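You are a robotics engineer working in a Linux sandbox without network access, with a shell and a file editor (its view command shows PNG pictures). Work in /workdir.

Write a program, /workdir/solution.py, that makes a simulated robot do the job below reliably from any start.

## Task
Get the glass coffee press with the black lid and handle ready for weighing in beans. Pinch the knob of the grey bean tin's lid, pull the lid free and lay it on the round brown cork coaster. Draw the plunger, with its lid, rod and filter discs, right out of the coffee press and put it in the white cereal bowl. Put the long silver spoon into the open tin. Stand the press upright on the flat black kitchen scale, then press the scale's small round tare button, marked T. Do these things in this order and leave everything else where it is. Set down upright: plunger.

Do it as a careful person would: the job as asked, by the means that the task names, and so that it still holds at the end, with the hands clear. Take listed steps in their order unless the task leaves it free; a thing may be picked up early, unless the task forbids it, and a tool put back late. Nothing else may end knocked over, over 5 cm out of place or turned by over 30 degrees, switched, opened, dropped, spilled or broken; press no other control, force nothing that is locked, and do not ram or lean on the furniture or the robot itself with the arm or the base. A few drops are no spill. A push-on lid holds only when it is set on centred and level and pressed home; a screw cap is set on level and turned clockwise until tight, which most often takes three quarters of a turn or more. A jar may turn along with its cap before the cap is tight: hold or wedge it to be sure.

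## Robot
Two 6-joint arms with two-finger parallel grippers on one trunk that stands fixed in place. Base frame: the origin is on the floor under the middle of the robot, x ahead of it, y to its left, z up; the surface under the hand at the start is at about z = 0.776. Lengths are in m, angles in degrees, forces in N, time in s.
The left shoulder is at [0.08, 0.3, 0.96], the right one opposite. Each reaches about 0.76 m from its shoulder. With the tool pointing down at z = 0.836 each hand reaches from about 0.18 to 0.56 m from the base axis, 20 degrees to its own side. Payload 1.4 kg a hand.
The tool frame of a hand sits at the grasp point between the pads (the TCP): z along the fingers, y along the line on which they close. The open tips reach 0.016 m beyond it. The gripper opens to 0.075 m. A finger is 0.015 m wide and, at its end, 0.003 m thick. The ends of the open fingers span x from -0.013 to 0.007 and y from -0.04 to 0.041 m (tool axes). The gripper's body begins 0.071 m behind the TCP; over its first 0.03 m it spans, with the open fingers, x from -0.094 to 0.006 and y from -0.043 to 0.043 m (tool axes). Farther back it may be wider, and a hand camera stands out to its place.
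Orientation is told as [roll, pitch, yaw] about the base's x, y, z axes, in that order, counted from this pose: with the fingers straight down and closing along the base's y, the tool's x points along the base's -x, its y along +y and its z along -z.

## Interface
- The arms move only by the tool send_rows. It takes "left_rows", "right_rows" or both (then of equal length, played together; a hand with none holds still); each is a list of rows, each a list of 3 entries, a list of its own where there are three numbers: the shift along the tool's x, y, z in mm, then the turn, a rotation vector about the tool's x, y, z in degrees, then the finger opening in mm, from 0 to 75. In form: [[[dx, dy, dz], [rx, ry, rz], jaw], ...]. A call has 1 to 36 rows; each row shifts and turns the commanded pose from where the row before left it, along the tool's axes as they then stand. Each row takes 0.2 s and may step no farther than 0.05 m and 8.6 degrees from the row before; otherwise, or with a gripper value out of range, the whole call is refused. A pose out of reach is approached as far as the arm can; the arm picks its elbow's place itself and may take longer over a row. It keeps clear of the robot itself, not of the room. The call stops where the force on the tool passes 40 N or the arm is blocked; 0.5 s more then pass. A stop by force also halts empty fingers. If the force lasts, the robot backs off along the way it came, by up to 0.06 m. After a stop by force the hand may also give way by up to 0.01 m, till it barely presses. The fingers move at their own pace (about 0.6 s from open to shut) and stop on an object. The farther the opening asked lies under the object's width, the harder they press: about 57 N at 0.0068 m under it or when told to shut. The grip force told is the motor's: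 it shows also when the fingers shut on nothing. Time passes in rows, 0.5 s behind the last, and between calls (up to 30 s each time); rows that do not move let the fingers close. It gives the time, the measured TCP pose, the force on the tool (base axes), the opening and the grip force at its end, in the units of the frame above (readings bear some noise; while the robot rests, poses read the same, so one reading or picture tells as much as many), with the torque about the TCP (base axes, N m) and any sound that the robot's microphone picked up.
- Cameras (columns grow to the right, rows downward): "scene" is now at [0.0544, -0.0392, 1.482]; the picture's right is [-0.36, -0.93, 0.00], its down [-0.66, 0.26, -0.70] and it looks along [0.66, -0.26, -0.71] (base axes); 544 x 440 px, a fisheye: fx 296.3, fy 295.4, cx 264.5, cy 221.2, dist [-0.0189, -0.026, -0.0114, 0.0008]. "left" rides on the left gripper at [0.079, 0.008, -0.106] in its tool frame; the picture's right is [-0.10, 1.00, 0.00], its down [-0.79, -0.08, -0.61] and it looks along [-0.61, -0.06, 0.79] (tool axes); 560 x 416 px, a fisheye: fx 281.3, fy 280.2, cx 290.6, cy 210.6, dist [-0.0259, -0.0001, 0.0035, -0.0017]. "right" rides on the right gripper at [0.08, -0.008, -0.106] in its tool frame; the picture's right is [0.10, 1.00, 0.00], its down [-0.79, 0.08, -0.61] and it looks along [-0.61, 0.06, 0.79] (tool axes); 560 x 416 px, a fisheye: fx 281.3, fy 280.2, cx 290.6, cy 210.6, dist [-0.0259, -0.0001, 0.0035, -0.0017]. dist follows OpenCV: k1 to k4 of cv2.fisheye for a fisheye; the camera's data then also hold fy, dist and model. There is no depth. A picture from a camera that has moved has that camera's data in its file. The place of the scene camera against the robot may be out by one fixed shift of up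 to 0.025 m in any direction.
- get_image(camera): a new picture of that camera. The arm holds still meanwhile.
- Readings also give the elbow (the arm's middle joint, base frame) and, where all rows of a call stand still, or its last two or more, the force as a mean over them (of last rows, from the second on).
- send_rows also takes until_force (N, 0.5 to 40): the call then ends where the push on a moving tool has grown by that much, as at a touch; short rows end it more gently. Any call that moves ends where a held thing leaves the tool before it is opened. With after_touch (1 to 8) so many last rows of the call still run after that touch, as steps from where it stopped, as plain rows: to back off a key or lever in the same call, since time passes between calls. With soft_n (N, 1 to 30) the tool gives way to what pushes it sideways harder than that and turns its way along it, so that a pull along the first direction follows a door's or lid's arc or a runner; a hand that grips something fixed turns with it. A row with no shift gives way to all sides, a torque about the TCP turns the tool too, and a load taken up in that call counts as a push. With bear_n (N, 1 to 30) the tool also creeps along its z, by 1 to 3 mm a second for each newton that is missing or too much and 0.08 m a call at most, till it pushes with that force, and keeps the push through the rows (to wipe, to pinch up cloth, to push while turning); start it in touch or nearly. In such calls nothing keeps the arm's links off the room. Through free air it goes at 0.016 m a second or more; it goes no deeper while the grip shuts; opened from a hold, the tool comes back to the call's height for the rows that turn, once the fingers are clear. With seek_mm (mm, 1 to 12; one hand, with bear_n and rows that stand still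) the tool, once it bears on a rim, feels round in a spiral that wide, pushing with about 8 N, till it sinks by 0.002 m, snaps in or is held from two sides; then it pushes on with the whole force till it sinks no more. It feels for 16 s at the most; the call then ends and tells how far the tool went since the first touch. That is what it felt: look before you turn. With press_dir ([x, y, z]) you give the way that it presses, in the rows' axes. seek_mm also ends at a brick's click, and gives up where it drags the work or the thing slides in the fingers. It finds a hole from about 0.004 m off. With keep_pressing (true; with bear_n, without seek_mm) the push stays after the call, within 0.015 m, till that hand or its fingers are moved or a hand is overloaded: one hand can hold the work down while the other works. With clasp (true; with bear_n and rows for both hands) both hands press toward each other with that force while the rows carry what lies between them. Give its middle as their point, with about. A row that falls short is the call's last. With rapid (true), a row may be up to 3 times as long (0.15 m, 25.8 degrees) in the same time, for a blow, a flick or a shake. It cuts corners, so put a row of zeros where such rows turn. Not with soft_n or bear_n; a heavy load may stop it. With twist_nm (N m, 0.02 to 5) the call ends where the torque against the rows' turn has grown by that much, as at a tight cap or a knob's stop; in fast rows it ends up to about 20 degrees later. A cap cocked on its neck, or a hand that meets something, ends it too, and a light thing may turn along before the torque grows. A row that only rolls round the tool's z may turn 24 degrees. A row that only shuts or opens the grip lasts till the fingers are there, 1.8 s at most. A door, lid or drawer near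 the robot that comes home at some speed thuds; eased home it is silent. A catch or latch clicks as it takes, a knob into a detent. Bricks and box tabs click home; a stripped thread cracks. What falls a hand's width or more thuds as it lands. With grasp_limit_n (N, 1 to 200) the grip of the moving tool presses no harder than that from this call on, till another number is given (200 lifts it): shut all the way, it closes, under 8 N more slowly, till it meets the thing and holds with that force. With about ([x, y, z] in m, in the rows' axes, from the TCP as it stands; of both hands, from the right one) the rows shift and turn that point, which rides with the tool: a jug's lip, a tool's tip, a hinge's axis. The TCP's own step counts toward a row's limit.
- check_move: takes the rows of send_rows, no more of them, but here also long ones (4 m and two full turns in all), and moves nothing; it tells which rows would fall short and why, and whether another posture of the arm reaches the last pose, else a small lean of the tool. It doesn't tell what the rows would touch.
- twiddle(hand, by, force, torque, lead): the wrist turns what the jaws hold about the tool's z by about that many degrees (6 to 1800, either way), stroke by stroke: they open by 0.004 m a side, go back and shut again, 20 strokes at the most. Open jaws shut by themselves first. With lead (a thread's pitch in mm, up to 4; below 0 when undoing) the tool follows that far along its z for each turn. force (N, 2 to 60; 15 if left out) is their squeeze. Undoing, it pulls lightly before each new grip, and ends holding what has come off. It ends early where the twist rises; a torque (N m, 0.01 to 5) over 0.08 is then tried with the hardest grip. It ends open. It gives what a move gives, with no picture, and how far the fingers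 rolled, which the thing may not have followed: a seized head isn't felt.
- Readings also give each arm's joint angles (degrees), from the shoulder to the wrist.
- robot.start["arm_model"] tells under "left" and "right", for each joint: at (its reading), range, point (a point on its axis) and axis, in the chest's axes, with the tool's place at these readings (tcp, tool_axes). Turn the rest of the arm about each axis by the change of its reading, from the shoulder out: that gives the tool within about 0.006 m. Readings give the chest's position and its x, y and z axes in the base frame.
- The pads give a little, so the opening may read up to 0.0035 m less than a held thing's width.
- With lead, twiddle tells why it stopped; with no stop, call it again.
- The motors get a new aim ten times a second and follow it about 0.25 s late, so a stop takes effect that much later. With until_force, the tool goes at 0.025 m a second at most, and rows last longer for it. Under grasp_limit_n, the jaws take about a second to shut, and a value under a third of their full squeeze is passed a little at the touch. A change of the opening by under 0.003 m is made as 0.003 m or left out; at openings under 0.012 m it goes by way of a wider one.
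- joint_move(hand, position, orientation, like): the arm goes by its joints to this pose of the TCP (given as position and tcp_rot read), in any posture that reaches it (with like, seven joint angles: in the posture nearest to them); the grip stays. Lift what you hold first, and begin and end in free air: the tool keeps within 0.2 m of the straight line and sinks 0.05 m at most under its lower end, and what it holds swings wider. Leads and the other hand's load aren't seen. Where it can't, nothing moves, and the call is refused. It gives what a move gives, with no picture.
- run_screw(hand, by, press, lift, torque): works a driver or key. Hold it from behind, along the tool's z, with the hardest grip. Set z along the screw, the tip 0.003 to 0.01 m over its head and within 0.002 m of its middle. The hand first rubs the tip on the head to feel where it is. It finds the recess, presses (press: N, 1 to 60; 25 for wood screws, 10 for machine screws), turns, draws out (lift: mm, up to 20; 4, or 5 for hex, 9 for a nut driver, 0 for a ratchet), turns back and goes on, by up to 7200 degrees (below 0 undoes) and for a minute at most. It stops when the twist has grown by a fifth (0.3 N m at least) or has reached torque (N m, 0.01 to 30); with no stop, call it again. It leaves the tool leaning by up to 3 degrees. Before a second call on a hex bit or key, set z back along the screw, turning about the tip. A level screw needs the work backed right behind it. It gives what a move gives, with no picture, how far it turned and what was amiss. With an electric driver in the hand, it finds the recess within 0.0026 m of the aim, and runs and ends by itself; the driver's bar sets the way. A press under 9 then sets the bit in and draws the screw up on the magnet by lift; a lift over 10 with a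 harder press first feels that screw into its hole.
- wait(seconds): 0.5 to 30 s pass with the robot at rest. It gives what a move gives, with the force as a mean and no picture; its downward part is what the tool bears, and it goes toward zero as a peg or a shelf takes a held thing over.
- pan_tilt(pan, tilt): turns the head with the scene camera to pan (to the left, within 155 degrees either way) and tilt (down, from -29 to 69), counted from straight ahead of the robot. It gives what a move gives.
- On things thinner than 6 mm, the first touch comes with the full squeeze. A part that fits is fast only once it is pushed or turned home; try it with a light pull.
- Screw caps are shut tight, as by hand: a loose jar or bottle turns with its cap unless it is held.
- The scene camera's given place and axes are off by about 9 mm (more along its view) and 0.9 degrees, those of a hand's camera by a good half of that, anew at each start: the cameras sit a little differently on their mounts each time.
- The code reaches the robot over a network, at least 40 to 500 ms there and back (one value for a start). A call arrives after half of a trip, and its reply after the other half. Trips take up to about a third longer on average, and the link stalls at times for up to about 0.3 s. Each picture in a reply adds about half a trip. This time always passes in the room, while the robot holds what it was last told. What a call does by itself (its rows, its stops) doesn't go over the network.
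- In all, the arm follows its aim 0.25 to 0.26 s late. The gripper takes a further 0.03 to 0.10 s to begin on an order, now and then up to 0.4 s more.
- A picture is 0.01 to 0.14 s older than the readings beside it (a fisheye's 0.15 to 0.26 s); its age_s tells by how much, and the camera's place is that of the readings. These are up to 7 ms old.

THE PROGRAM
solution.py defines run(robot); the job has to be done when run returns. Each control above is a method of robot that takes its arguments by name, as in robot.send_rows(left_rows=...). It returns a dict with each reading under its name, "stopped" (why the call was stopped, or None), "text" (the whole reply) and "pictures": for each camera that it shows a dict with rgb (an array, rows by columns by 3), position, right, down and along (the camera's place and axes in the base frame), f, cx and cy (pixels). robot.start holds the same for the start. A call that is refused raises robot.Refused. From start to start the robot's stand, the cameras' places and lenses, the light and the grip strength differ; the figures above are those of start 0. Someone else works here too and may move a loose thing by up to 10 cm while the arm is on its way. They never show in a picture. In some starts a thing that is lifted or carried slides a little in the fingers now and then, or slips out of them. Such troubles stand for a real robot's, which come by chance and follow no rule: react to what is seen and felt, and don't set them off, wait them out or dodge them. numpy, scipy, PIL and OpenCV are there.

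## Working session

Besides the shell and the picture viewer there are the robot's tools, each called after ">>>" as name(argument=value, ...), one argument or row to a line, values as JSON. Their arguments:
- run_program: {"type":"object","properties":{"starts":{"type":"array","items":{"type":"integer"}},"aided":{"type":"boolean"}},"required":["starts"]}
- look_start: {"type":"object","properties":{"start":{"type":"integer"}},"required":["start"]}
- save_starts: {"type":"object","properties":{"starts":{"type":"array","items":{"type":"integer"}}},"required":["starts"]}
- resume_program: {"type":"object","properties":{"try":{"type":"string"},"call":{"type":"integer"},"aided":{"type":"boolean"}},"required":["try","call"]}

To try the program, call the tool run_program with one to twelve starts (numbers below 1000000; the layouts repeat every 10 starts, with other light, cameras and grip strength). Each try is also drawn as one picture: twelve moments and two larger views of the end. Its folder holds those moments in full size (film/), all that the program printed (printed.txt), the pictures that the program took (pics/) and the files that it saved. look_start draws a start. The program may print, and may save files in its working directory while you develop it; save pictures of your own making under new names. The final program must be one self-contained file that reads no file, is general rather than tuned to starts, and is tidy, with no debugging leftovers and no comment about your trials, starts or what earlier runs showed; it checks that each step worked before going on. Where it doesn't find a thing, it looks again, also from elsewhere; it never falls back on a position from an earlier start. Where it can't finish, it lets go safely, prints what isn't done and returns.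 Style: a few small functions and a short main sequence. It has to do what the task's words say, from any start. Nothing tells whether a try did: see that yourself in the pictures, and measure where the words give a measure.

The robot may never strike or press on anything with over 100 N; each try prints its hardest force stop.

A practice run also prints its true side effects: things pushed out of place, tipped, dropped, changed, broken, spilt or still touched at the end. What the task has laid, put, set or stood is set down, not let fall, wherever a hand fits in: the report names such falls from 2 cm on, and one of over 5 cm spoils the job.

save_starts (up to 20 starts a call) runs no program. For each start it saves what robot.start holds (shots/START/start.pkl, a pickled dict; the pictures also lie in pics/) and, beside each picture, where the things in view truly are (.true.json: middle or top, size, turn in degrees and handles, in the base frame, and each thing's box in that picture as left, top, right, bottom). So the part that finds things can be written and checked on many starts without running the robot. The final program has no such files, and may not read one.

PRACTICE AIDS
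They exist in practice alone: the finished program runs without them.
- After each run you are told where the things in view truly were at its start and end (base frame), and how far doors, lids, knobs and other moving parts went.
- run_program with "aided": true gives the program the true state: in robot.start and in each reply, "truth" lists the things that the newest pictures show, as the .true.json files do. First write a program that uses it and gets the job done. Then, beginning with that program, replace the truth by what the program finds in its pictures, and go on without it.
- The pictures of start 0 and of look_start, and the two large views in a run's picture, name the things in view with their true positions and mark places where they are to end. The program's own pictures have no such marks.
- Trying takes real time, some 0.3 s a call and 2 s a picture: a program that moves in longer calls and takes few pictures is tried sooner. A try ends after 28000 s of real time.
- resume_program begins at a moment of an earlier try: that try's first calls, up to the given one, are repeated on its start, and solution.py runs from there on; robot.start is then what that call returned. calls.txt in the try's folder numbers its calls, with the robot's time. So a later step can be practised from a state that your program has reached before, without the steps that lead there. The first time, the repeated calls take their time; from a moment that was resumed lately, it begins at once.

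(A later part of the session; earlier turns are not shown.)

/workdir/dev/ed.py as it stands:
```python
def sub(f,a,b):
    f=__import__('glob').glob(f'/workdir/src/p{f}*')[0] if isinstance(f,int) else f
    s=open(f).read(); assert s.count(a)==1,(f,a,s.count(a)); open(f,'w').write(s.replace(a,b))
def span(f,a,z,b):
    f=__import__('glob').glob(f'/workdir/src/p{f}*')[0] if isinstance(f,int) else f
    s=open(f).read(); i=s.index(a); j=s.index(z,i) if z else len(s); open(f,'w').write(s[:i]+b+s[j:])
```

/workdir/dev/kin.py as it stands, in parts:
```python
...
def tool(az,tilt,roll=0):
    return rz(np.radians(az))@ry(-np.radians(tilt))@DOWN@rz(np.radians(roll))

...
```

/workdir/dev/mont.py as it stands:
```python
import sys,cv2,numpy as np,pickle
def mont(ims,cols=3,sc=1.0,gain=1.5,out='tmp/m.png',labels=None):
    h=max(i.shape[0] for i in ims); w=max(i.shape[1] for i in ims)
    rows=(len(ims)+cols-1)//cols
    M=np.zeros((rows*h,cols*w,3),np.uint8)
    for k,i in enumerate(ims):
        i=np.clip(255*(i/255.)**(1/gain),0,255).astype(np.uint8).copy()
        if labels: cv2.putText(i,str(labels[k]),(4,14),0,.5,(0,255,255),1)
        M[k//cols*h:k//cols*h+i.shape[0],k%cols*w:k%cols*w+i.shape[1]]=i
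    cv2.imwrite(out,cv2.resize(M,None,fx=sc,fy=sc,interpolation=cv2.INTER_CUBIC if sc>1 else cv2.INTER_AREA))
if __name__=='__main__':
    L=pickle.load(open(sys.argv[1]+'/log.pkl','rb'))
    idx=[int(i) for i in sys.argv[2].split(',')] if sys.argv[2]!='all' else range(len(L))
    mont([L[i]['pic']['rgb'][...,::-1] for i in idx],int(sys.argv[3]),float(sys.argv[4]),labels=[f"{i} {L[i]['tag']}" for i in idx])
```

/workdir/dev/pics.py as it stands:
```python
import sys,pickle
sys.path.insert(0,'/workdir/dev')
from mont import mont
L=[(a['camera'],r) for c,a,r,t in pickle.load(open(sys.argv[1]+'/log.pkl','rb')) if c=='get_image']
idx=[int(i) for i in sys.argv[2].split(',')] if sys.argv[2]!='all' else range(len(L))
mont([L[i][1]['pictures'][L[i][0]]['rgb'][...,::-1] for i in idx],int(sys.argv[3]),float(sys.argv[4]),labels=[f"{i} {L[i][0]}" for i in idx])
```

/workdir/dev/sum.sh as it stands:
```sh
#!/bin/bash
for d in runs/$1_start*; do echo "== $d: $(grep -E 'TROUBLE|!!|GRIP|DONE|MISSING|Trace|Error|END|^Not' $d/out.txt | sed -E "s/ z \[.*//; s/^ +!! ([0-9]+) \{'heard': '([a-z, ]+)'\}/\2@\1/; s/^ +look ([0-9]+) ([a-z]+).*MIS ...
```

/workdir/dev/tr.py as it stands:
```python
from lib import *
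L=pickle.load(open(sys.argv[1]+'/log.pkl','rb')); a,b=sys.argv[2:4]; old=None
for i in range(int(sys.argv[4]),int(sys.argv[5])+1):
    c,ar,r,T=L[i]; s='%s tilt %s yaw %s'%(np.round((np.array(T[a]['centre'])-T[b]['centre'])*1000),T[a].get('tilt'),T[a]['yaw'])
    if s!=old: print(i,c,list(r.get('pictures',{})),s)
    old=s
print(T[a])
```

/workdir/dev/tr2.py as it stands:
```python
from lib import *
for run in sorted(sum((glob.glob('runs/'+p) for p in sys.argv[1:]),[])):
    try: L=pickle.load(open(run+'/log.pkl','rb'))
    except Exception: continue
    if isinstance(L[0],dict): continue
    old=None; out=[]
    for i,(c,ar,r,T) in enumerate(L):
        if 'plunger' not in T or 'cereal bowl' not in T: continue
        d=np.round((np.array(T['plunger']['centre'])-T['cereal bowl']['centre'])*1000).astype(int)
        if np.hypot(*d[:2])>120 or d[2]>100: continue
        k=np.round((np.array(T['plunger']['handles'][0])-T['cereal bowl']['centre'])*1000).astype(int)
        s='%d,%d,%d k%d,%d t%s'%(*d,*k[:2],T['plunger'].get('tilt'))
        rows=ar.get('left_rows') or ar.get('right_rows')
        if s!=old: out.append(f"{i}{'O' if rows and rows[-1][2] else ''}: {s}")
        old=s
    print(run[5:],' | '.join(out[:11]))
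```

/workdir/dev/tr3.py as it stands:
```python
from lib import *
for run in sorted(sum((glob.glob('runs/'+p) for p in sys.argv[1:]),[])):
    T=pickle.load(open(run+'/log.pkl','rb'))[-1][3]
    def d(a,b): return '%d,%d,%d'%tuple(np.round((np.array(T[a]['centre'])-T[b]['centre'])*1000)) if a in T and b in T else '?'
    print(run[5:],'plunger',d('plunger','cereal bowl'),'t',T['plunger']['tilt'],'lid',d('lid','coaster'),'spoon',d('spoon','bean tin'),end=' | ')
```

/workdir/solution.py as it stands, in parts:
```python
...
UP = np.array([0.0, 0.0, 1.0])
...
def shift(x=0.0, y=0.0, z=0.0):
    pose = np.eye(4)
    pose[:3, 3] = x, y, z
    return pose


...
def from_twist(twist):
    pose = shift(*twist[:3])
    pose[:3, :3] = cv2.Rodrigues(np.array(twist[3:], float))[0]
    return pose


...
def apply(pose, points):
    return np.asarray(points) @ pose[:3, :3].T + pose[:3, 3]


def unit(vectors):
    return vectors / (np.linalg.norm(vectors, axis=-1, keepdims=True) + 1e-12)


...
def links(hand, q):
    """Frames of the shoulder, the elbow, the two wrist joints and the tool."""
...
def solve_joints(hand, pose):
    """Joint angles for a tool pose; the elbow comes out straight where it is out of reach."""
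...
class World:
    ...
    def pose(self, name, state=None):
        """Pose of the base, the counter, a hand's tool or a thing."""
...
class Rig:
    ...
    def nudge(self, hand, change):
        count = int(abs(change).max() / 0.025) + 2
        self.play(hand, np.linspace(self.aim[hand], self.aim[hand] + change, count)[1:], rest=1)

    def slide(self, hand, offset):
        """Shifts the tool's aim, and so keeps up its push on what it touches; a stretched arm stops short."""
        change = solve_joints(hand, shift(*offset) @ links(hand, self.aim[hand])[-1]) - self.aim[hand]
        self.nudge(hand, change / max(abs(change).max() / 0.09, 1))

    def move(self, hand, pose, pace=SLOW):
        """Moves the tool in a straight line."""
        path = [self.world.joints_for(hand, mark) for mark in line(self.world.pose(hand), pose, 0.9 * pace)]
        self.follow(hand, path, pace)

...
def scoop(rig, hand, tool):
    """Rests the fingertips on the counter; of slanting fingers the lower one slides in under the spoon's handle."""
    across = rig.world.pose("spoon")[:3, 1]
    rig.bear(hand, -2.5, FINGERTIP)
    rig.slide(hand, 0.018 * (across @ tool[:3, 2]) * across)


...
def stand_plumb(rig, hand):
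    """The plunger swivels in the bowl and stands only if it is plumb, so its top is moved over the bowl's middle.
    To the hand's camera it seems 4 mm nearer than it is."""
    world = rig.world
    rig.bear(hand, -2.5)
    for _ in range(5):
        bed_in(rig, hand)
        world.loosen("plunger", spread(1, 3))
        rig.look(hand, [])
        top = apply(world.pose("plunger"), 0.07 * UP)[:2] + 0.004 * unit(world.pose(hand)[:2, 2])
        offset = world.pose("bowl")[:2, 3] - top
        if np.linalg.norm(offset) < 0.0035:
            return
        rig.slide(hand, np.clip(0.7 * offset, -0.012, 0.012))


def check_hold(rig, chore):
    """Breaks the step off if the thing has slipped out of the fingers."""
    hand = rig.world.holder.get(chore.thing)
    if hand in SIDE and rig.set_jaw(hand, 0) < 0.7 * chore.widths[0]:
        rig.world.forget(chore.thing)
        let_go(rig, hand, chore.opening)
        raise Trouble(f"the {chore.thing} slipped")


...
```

>>> run_program(
  starts=[16,95,66,30],
  aided=true,
)

```text
start 16: the program ran to its end; ended at 299 s after 166 calls; force stops 0; side effects: none; picture: runs/027_start16/film.png
truly, at the start (base frame, m): bean tin middle [0.435, 0.138, 0.815], turned -91.0 degrees; plunger middle [0.43, -0.082, 0.893], turned -91.0 degrees; cereal bowl middle [0.456, -0.262, 0.804], turned -91.0 degrees; spoon middle [0.518, 0.267, 0.779], turned -91.0 degrees; coffee press middle [0.429, -0.108, 0.856], turned -91.0 degrees; kitchen scale pan top [0.669, -0.017, 0.788], turned -91.0 degrees; kitchen scale tare button middle [0.564, -0.07, 0.789], slid to -0.0 (shut 0.0, open 0.002); coaster middle [0.352, 0.26, 0.773], turned -91.0 degrees; lid middle [0.435, 0.138, 0.868], turned -91.0 degrees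; mug middle [0.45, -0.512, 0.817], turned -151.0 degrees; top cutlery unit drawer middle [0.522, -0.407, 0.651], slid to 0.0 (shut 0.0, open 0.437); kettle middle [0.658, -0.429, 0.884], turned -111.0 degrees; kettle lid middle [0.668, -0.403, 0.984], turned to -0.0 degrees (shut 0.0, open 82.0); kettle base middle [0.669, -0.4, 0.781], turned -111.0 degrees; mug middle [0.386, -0.699, 0.817], turned -91.0 degrees; kitchen scale middle [0.651, -0.016, 0.779], turned -91.0 degrees
truly, at the end (base frame, m): bean tin middle [0.434, 0.138, 0.815], turned -92.0 degrees; plunger middle [0.457, -0.263, 0.886], turned -111.0 degrees; cereal bowl middle [0.456, -0.262, 0.804], turned -91.0 degrees; spoon middle [0.459, 0.124, 0.846], turned 151.0 degrees; coffee press middle [0.658, -0.039, 0.874], turned -88.0 degrees; mug middle [0.45, -0.512, 0.817], turned -151.0 degrees; mug middle [0.386, -0.699, 0.817], turned -91.0 degrees; lid middle [0.352, 0.259, 0.798], turned -82.0 degrees; microwave door middle [0.477, -0.792, 0.911], turned to 0.0 degrees (shut 0.0, open 100.0); coaster middle [0.353, 0.26, 0.773], turned -91.0 degrees; kettle switch middle [0.559, -0.417, 0.808], turned to 0.0 degrees (shut 0.0, open 14.0)
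truly, parts that move: kitchen scale tare button slides from 0 (shut) to 2 (open) mm: -0 at the start, -0 to 2 on the way, -0 at the end; top cutlery unit drawer slides from 0 (shut) to 437 (open) mm: 0 at the start, 0 to 0 on the way, 0 at the end; kettle lid turns from 0 (shut) to 82 (open) degrees: -0 at the start, -0 to -0 on the way, -0 at the end; microwave door turns from 0 (shut) to 100 (open) degrees: 0 at the start, 0 to 0 on the way, 0 at the end; kettle switch turns from 0 (shut) to 14 (open) degrees: 0 at the start, 0 to 0 on the way, 0 at the end

start 95: the program ran to its end; ended at 307 s after 163 calls; force stops 0; side effects: none; picture: runs/027_start95/film.png
truly, at the start (base frame, m): bean tin middle [0.591, -0.162, 0.827], turned -91.0 degrees; plunger middle [0.586, -0.382, 0.906], turned -91.0 degrees; cereal bowl middle [0.612, -0.563, 0.816], turned -91.0 degrees; spoon middle [0.674, -0.034, 0.791], turned -91.0 degrees; coffee press middle [0.585, -0.409, 0.869], turned -91.0 degrees; kitchen scale pan top [0.825, -0.317, 0.8], turned -91.0 degrees; lid middle [0.591, -0.162, 0.88], turned -91.0 degrees; coaster middle [0.508, -0.04, 0.785], turned -91.0 degrees; clear plastic bag middle [0.702, 0.365, 0.783], its own corners [[0.558, 0.511, 0.785], [0.591, 0.188, 0.784], [0.847, 0.214, 0.785], [0.815, 0.537, 0.784]], 100% lying open; saucer middle [0.64, 0.632, 0.793], turned -11.0 degrees; kitchen scale middle [0.807, -0.317, 0.791], turned -91.0 degrees
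truly, at the end (base frame, m): bean tin middle [0.59, -0.161, 0.827], turned -90.0 degrees; plunger middle [0.613, -0.563, 0.899], turned -111.0 degrees; cereal bowl middle [0.612, -0.562, 0.816], turned -93.0 degrees; spoon middle [0.59, -0.132, 0.858], turned -103.0 degrees; coffee press middle [0.806, -0.342, 0.887], turned -102.0 degrees; kitchen scale pan top [0.825, -0.317, 0.8], turned -91.0 degrees; kitchen scale tare button middle [0.72, -0.37, 0.802], slid to -0.0 (shut 0.0, open 0.002)
truly, parts that move: kitchen scale tare button slides from 0 (shut) to 2 (open) mm: -0 at the start, -0 to 1.6 on the way, -0 at the end; kettle switch turns from 0 (shut) to 14 (open) degrees: 0 at the start, 0 to 0 on the way, 0 at the end; kettle lid turns from 0 (shut) to 82 (open) degrees: -0 at the start, -0 to -0 on the way, -0 at the end; top cutlery unit drawer slides from 0 (shut) to 437 (open) mm: 0 at the start, 0 to 0 on the way, 0 at the end; second cutlery unit drawer slides from 0 (shut) to 437 (open) mm: 0 at the start, 0 to 0 on the way, 0 at the end

start 66: the program ran to its end; ended at 355 s after 179 calls; force stops 0; side effects: none; picture: runs/027_start66/film.png
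truly, at the start (base frame, m): bean tin middle [0.578, -0.165, 0.828], turned -91.0 degrees; plunger middle [0.573, -0.385, 0.906], turned -91.0 degrees; cereal bowl middle [0.599, -0.565, 0.817], turned -91.0 degrees; spoon middle [0.661, -0.037, 0.792], turned -91.0 degrees; coffee press middle [0.573, -0.412, 0.869], turned -91.0 degrees; kitchen scale pan top [0.813, -0.32, 0.801], turned -91.0 degrees; lid middle [0.578, -0.165, 0.881], turned -91.0 degrees; coaster middle [0.496, -0.043, 0.786], turned -91.0 degrees; clear plastic bag middle [0.689, 0.362, 0.783], its own corners [[0.545, 0.509, 0.785], [0.578, 0.185, 0.784], [0.834, 0.211, 0.785], [0.802, 0.534, 0.785]], 100% lying open; kitchen scale middle [0.795, -0.32, 0.792], turned -91.0 degrees; saucer middle [0.626, 0.63, 0.793], turned -11.0 degrees
truly, at the end (base frame, m): bean tin middle [0.578, -0.164, 0.828], turned -90.0 degrees; plunger middle [0.599, -0.567, 0.899], turned -99.0 degrees; cereal bowl middle [0.599, -0.566, 0.817], turned -90.0 degrees; spoon middle [0.578, -0.134, 0.86], turned -109.0 degrees; coffee press middle [0.812, -0.347, 0.887], turned -102.0 degrees; kitchen scale pan top [0.813, -0.32, 0.801], turned -91.0 degrees; kitchen scale tare button middle [0.708, -0.373, 0.802], slid to -0.0 (shut 0.0, open 0.002)
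truly, parts that move: kitchen scale tare button slides from 0 (shut) to 2 (open) mm: -0 at the start, -0 to 2 on the way, -0 at the end; kettle switch turns from 0 (shut) to 14 (open) degrees: 0 at the start, 0 to 0 on the way, 0 at the end; kettle lid turns from 0 (shut) to 82 (open) degrees: -0 at the start, -0 to -0 on the way, -0 at the end; top cutlery unit drawer slides from 0 (shut) to 437 (open) mm: 0 at the start, 0 to 0 on the way, 0 at the end; second cutlery unit drawer slides from 0 (shut) to 437 (open) mm: 0 at the start, 0 to 0 on the way, 0 at the end

start 30: the program ran to its end; ended at 299 s after 172 calls; force stops 0; side effects: none; picture: runs/027_start30/film.png
truly, at the start (base frame, m): bean tin middle [0.44, 0.135, 0.819], turned -94.0 degrees; plunger middle [0.424, -0.085, 0.897], turned -94.0 degrees; cereal bowl middle [0.441, -0.267, 0.808], turned -94.0 degrees; spoon middle [0.529, 0.259, 0.783], turned -94.0 degrees; coffee press middle [0.422, -0.112, 0.86], turned -94.0 degrees; kitchen scale pan top [0.667, -0.032, 0.792], turned -94.0 degrees; kitchen scale tare button middle [0.559, -0.079, 0.793], slid to -0.0 (shut 0.0, open 0.002); coaster middle [0.363, 0.26, 0.777], turned -94.0 degrees; lid middle [0.44, 0.135, 0.872], turned -94.0 degrees; mug middle [0.424, -0.516, 0.821], turned -154.0 degrees; top cutlery unit drawer middle [0.5, -0.415, 0.655], slid to 0.0 (shut 0.0, open 0.437); kettle middle [0.635, -0.443, 0.888], turned -114.0 degrees; kettle base middle [0.648, -0.415, 0.785], turned -114.0 degrees; kettle lid middle [0.647, -0.418, 0.989], turned to -0.0 degrees (shut 0.0, open 82.0); kitchen scale middle [0.649, -0.031, 0.783], turned -94.0 degrees; second cutlery unit drawer middle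 [0.5, -0.415, 0.525], slid to 0.0 (shut 0.0, open 0.437)
truly, at the end (base frame, m): bean tin middle [0.44, 0.139, 0.819], turned -95.0 degrees; plunger middle [0.435, -0.268, 0.89], turned -120.0 degrees; cereal bowl middle [0.434, -0.268, 0.808], turned -95.0 degrees; spoon middle [0.468, 0.129, 0.851], turned 164.0 degrees; coffee press middle [0.65, -0.056, 0.878], turned -95.0 degrees; kitchen scale tare button middle [0.559, -0.079, 0.793], slid to -0.0 (shut 0.0, open 0.002); mug middle [0.424, -0.516, 0.821], turned -154.0 degrees; mug middle [0.351, -0.699, 0.821], turned -94.0 degrees; microwave door middle [0.437, -0.796, 0.915], turned to 0.0 degrees (shut 0.0, open 100.0); lid middle [0.366, 0.26, 0.802], turned -83.0 degrees; coaster middle [0.365, 0.262, 0.777], turned -94.0 degrees; kettle switch middle [0.537, -0.426, 0.812], turned to 0.0 degrees (shut 0.0, open 14.0); kettle lid middle [0.647, -0.418, 0.989], turned to -0.0 degrees (shut 0.0, open 82.0)
truly, parts that move: kitchen scale tare button slides from 0 (shut) to 2 (open) mm: -0 at the start, -0 to 2 on the way, -0 at the end; top cutlery unit drawer slides from 0 (shut) to 437 (open) mm: 0 at the start, 0 to 0 on the way, 0 at the end; kettle lid turns from 0 (shut) to 82 (open) degrees: -0 at the start, -0 to -0 on the way, -0 at the end; second cutlery unit drawer slides from 0 (shut) to 437 (open) mm: 0 at the start, 0 to 0 on the way, 0 at the end; microwave door turns from 0 (shut) to 100 (open) degrees: 0 at the start, 0 to 0 on the way, 0 at the end; kettle switch turns from 0 (shut) to 14 (open) degrees: 0 at the start, 0 to 0 on the way, 0 at the end
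```

```bash
cd /workdir && N=$(ls runs | tail -1 | cut -c1-3); dev/sum.sh $N | cut -c1-600; OMP_NUM_THREADS=1 python3 dev/tr3.py "$N*"; echo;  OMP_NUM_THREADS=1 python3 dev/tr2.py "$N*"
```

```text
== runs/027_start16: l pop@18 miss5scene [lid] r [plunger] l [spoon] r [press] click@161 [tare] END cpu 39 
== runs/027_start30: l pop@18 [lid] r [plunger] l [spoon] r [press] click@166 [tare] END cpu 39 
== runs/027_start66: r pop@18 [lid] r [plunger] l [spoon] r miss33right T: the press isn't where it was miss34scene r [press] click@174 [tare] END cpu 40 
== runs/027_start95: r pop@16 [lid] r [plunger] l [spoon] r [press] click@158 [tare] END cpu 35 
027_start16 plunger 1,-1,82 t 1 lid -1,-1,25 spoon 25,-14,31 | 027_start30 plunger 1,0,82 t 2 lid 1,-2,25 spoon 28,-10,32 | 027_start66 plunger 0,-1,82 t 1 lid -1,6,25 spoon 0,30,32 | 027_start95 plunger 1,-1,83 t 1 lid 3,3,25 spoon 0,29,31 | 
027_start16 56: -3,-3,92 k-1,-2 t1 | 57: 0,0,82 k1,0 t0 | 59: 1,0,82 k2,-1 t1 | 62: 0,0,82 k1,0 t1 | 64: 0,0,82 k2,0 t1 | 67O: 1,-1,82 k2,-2 t1 | 68O: 1,-1,82 k3,-2 t1
027_start30 56: 1,-8,95 k4,-7 t2 | 57: 3,-3,85 k5,-4 t1 | 58: 2,-1,82 k4,-2 t2 | 59: 3,0,82 k6,-2 t2 | 61: 2,0,83 k5,-2 t2 | 62: 1,-1,83 k4,-2 t2 | 65: 1,-1,82 k4,-3 t2 | 67: 1,-1,82 k3,-3 t2 | 68: 1,0,83 k3,-1 t2 | 70: 1,0,83 k4,-1 t2 | 71: 2,0,83 k4,-1 t2
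027_start66 57: 6,-6,89 k4,-6 t1 | 58: 4,-3,83 k2,-3 t1 | 59: 3,-3,83 k1,-3 t1 | 60: 2,-2,82 k6,-5 t3 | 62: 1,-2,82 k4,-4 t2 | 63: 2,-1,82 k4,-4 t2 | 65: 1,-1,82 k3,-3 t2 | 66: 0,0,82 k1,-2 t1 | 70O: 0,-1,82 k1,-2 t1 | 71O: 0,-1,82 k1,-3 t1
027_start95 56: 5,-2,93 k3,-2 t1 | 57: 4,-2,84 k2,-2 t1 | 58: 4,-2,83 k2,-2 t1 | 59: 5,-3,86 k5,-3 t0 | 61: 1,-1,83 k2,-2 t1 | 62: 1,-1,83 k1,-2 t1 | 65: 1,-1,83 k2,-2 t1 | 67O: 1,-1,83 k2,-1 t1
```

```bash
cd /workdir && export OMP_NUM_THREADS=1; for s in 16 95 66 30; do awk '/GRIP press/{c++} c>=1' runs/027_start$s/out.txt | grep -E "GRIP|set_jaw.* 0 lag" | head -4 | cut -c1-150; done;  awk '/GRIP press/{c++} c>=1' runs/027_start30/out.txt | head -24 | sed -E 's/ (coaster|tin|lid|spoon|bowl|plunger):?[^ ]*\([^)]*\)//g' | cut -c1-150; python3 dev/tr.py runs/027_start30 'cereal bowl' mug 50 85 | cut -c1-60; grep -E "bed_in" runs/027_start30/out.txt | cut -c1-150;  python3 dev/pics.py runs/027_start30 34,35,37 3 0.8
```

```text
GRIP press right z [-0.58  0.58 -0.57] cpu 37
    . set_jaw 127 r 237.9 0 lag [-0.2 -0.4  0.5 -0.1 -0.2 -0.2] Fz -0.1 w 0.005 q [ 34   3 127  -4  83  -7]
    . set_jaw 130 r 243.4 0 lag [-0.   2.   1.8  3.1 -0.3  1.3] Fz -7.0 w 0.005 q [ 34  -1 120   6  83  -7]
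GRIP press right z [ 0.    0.98 -0.17] cpu 33
    . set_jaw 125 r 242.9 0 lag [-0.2 -0.9  0.6 -0.1 -0.2 -0.6] Fz 3.0 w 0.0136 q [-24  39 117 -54  69  -4]
    . set_jaw 128 r 248.5 0 lag [-0.   2.5  1.5  3.5  0.5 -1.8] Fz -7.5 w 0.0136 q [-24  32 116 -45  69  -5]
GRIP press right z [ 0.    0.98 -0.17] cpu 32
GRIP press right z [ 0.    0.98 -0.17] cpu 38
    . set_jaw 139 r 286.9 0 lag [-0.  -0.7  0.5 -0.4  0.2 -0.4] Fz 1.1 w 0.0138 q [-19  43 110 -51  71  -6]
    . set_jaw 142 r 292.8 0 lag [-0.1  2.4  1.7  4.   0.4 -1.7] Fz -8.3 w 0.0138 q [-19  36 109 -42  71  -6]
GRIP press right z [-0.58  0.58 -0.57] cpu 36
    . set_jaw 133 r 241.2 0 lag [-0.2 -0.4  0.6  0.5 -0.1  0.3] Fz -0.2 w 0.0061 q [ 35   2 128  -2  85  -3]
    . set_jaw 136 r 246.6 0 lag [-0.3  1.7  2.   3.2 -0.8  1. ] Fz -7.5 w 0.0061 q [ 35  -2 121   9  85  -3]
GRIP press right z [-0.58  0.58 -0.57] cpu 36
    . reach 128 r 234.2 err [0 0 2] 0.5 lag [-0.1  0.4 -0.6  0.5  0.5  0.2] Fz 2.4 w 0.0443 q [ 31 -28 132  23  82  -6]
  look 33 right right:0.78/109 press:0.83/83(8,-1,0 y0) scale:0.62/29(8,0,-1 y0) 
    . reach 130 r 236.3 err [ 0 -1 -3] 0.5 lag [-0.2 -0.3  0.5  0.7 -0.1 -0.4] Fz -0.5 w 0.0443 q [ 33  -8 131   6  83  -5]
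  look 34 right right:0.88/110 press:0.72/102(7,-2,0 y0) scale:0.43/49w0.38(9,0,-1 y0) 
    . move 132 r 239.4 err [ 0 -1 -2] 0.5 lag [-0.2 -0.4  0.5  0.6 -0.1 -0.2] Fz -1.3 w 0.0443 q [ 35   2 128  -2  85  -4]
    . settle 132 r 239.4 err [ 0 -1 -2] 0.5 lag [-0.2 -0.4  0.5  0.6 -0.1 -0.2] Fz -1.3 w 0.0443 q [ 35   2 128  -2  85  -4]
    . set_jaw 133 r 241.2 0 lag [-0.2 -0.4  0.6  0.5 -0.1  0.3] Fz -0.2 w 0.0061 q [ 35   2 128  -2  85  -3]
    . bear 134 r 242.6 4.1 lag [-0.3  0.7  1.6  4.1 -0.6  1.1] Fz -4.4 w 0.0061 q [ 35   2 128  -2  85  -3]
    . move 135 r 245.2 err [-1 -1 -2] 0.4 lag [-0.3  1.7  2.   3.2 -0.8  1. ] Fz -6.5 w 0.0061 q [ 35  -2 121   9  85  -3]
    . set_jaw 136 r 246.6 0 lag [-0.3  1.7  2.   3.2 -0.8  1. ] Fz -7.5 w 0.0061 q [ 35  -2 121   9  85  -3]
  look 35 right press:0.73/76(8,-4,1 y1) scale:0.26/41w0.18(9,0,-1 y0) 
    . reach 138 r 251.7 err [-2 -1  2] 0.5 lag [0.2 0.7 2.2 3.4 0.4 1.4] Fz -7.5 w 0.0061 q [25 55 38 37 77 -9]
  look 36 right press:0.78/108(8,-1,5 y0) 
  look 37 scene scale:0.67/89(9,0,-1 y0) 
    . move 141 r 253.4 err [-1  0  2] 0.4 lag [ 0.2  1.4  0.7  4.  -0.   1.2] Fz -4.5 w 0.0061 q [ 25  56  36  38  75 -10]
    . move 142 r 255.0 err [-1  0 -4] 0.3 lag [ 0.1  2.2  1.9  3.5 -0.4  1.2] Fz -2.8 w 0.0061 q [ 25  54  43  32  75 -10]
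    . settle 144 r 257.1 err [-1  0 -2] 0.2 lag [ 0.1  2.   3.2  2.8 -0.3  1.2] Fz -5.6 w 0.0061 q [ 25  54  43  33  75 -10]
    . move 145 r 258.7 err [ 2  1 10] 1.2 lag [ 0.2  2.   0.1  4.1 -0.3  0.6] Fz -1.3 w 0.0061 q [ 25  53  46  29  75 -10]
    . bear 146 r 260.1 0.0 lag [ 0.2 -0.6  0.7 -0.8 -0.   0.5] Fz 3.3 w 0.0061 q [25 53 48 28 76 -9]
    . set_jaw 148 r 263.5 12.5 lag [ 0.1  0.1 -0.2  0.1 -0.1  0.1] Fz -0.3 w 0.0121 q [25 53 48 28 76 -9]
    . set_jaw 149 r 265.0 16 lag [ 0.1  0.1 -0.1  0.1 -0.1  0.1] Fz -0.3 w 0.0161 q [25 53 48 28 76 -9]
    . set_jaw 150 r 266.6 44 lag [ 0.1  0.1 -0.1  0.1 -0.1  0.1] Fz 0.6 w 0.0441 q [25 53 48 28 76 -9]
    . move 151 r 269.2 err [ 1  0 -4] 0.4 lag [ 0.3  0.8 -0.1 -0.   0.8  0.6] Fz 1.2 w 0.0441 q [ 24  42  62  25  75 -10]
50 send_rows [] [ 90. 432. -13.] tilt 0 yaw -94.0
52 send_rows [] [ 17. 249. -13.] tilt 0 yaw -94.0
62 send_rows [] [ 15. 249. -13.] tilt 0 yaw -94.0
65 send_rows [] [ 13. 249. -13.] tilt 0 yaw -95.0
68 send_rows [] [ 10. 248. -13.] tilt 0 yaw -95.0
78 joint_move [] [ 83. 431. -13.] tilt 0 yaw -95.0
{'name': 'cereal bowl', 'centre': [0.434, -0.268, 0.808], 's
    . bed_in 59 r 111.2 None lag [ 0.3 -1.3 -0.5 -3.5 -0.4  0.5] Fz 2.7 w 0.0296 q [  6  -7 127   8  94   3]
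    . bed_in 62 r 118.1 None lag [ 0.4 -1.3 -0.3 -4.3 -0.4  0.5] Fz 1.5 w 0.0296 q [  6  -9 129   8  94   3]
    . bed_in 65 r 125.0 None lag [ 0.2 -1.  -0.3 -4.6 -0.5  0.4] Fz 1.5 w 0.0296 q [  6  -9 129   7  94   3]
    . bed_in 68 r 132.0 None lag [ 0.3 -1.1 -0.4 -4.3 -0.1  0.3] Fz 1.9 w 0.0296 q [  6 -10 130   8  94   3]
```

View /workdir/tmp/m.png

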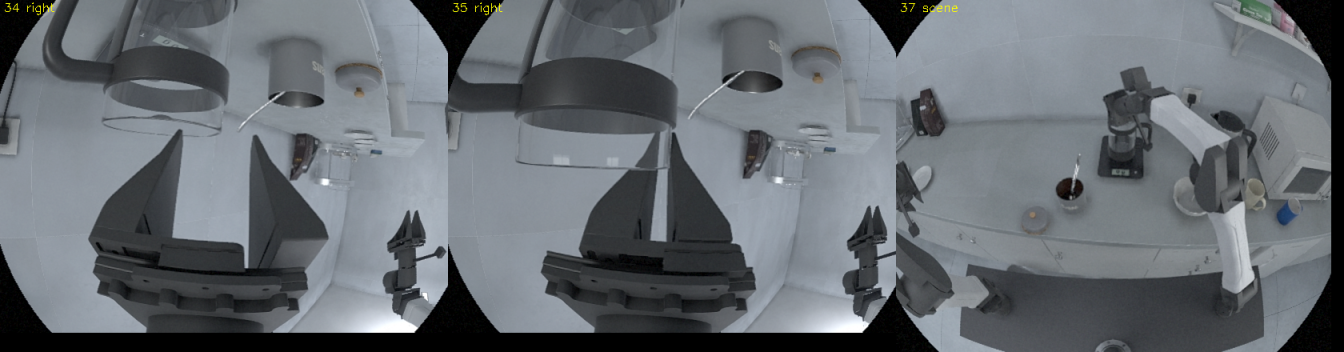

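```bash
cd /workdir/dev && python3 - <<'E'
from ed import *
span(5,'    def slide(','    def move(','''    def steer(self, hand, motion):
        """Moves the tool's aim, and so keeps up its push on what it touches; a stretched arm stops short."""
        change = solve_joints(hand, motion @ links(hand, self.aim[hand])[-1]) - self.aim[hand]
        self.nudge(hand, change / max(abs(change).max() / 0.09, 1))

''')
sub(6,'rig.slide(hand, 0.018 * (across @ tool[:3, 2]) * across)','rig.steer(hand, shift(*0.018 * (across @ tool[:3, 2]) * across))')
span(6,'''        top = apply(world.pose("plunger")''','def check_hold','''        top = apply(world.pose("plunger"), 0.07 * UP) + 0.004 * world.pose(hand)[:3, 2]
        pivot = apply(world.pose("bowl"), 0.065 * UP)
        turn = np.cross(unit(top - pivot), UP)
        if np.linalg.norm(turn) < np.radians(1):
            return
        rig.steer(hand, shift(*pivot) @ from_twist([0, 0, 0, *np.clip(turn, -0.06, 0.06)]) @ shift(*-pivot))


''')
sub(6,"so its top is moved over the bowl's middle","so its top is swung over the bowl's middle")
E
cd ..; cat src/p*.py dev/debug.py > solution.py; cat > dev/last.sh <<'E'
#!/bin/bash
cd /workdir; N=$(ls runs | tail -1 | cut -c1-3); dev/sum.sh $N | sed -E 's/runs\///; s/(pop|click|snap)@[0-9]+ //g' | cut -c1-500; OMP_NUM_THREADS=1 python3 dev/tr3.py "$N*"
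E
chmod +x dev/last.sh
```

```text
(no output)
```

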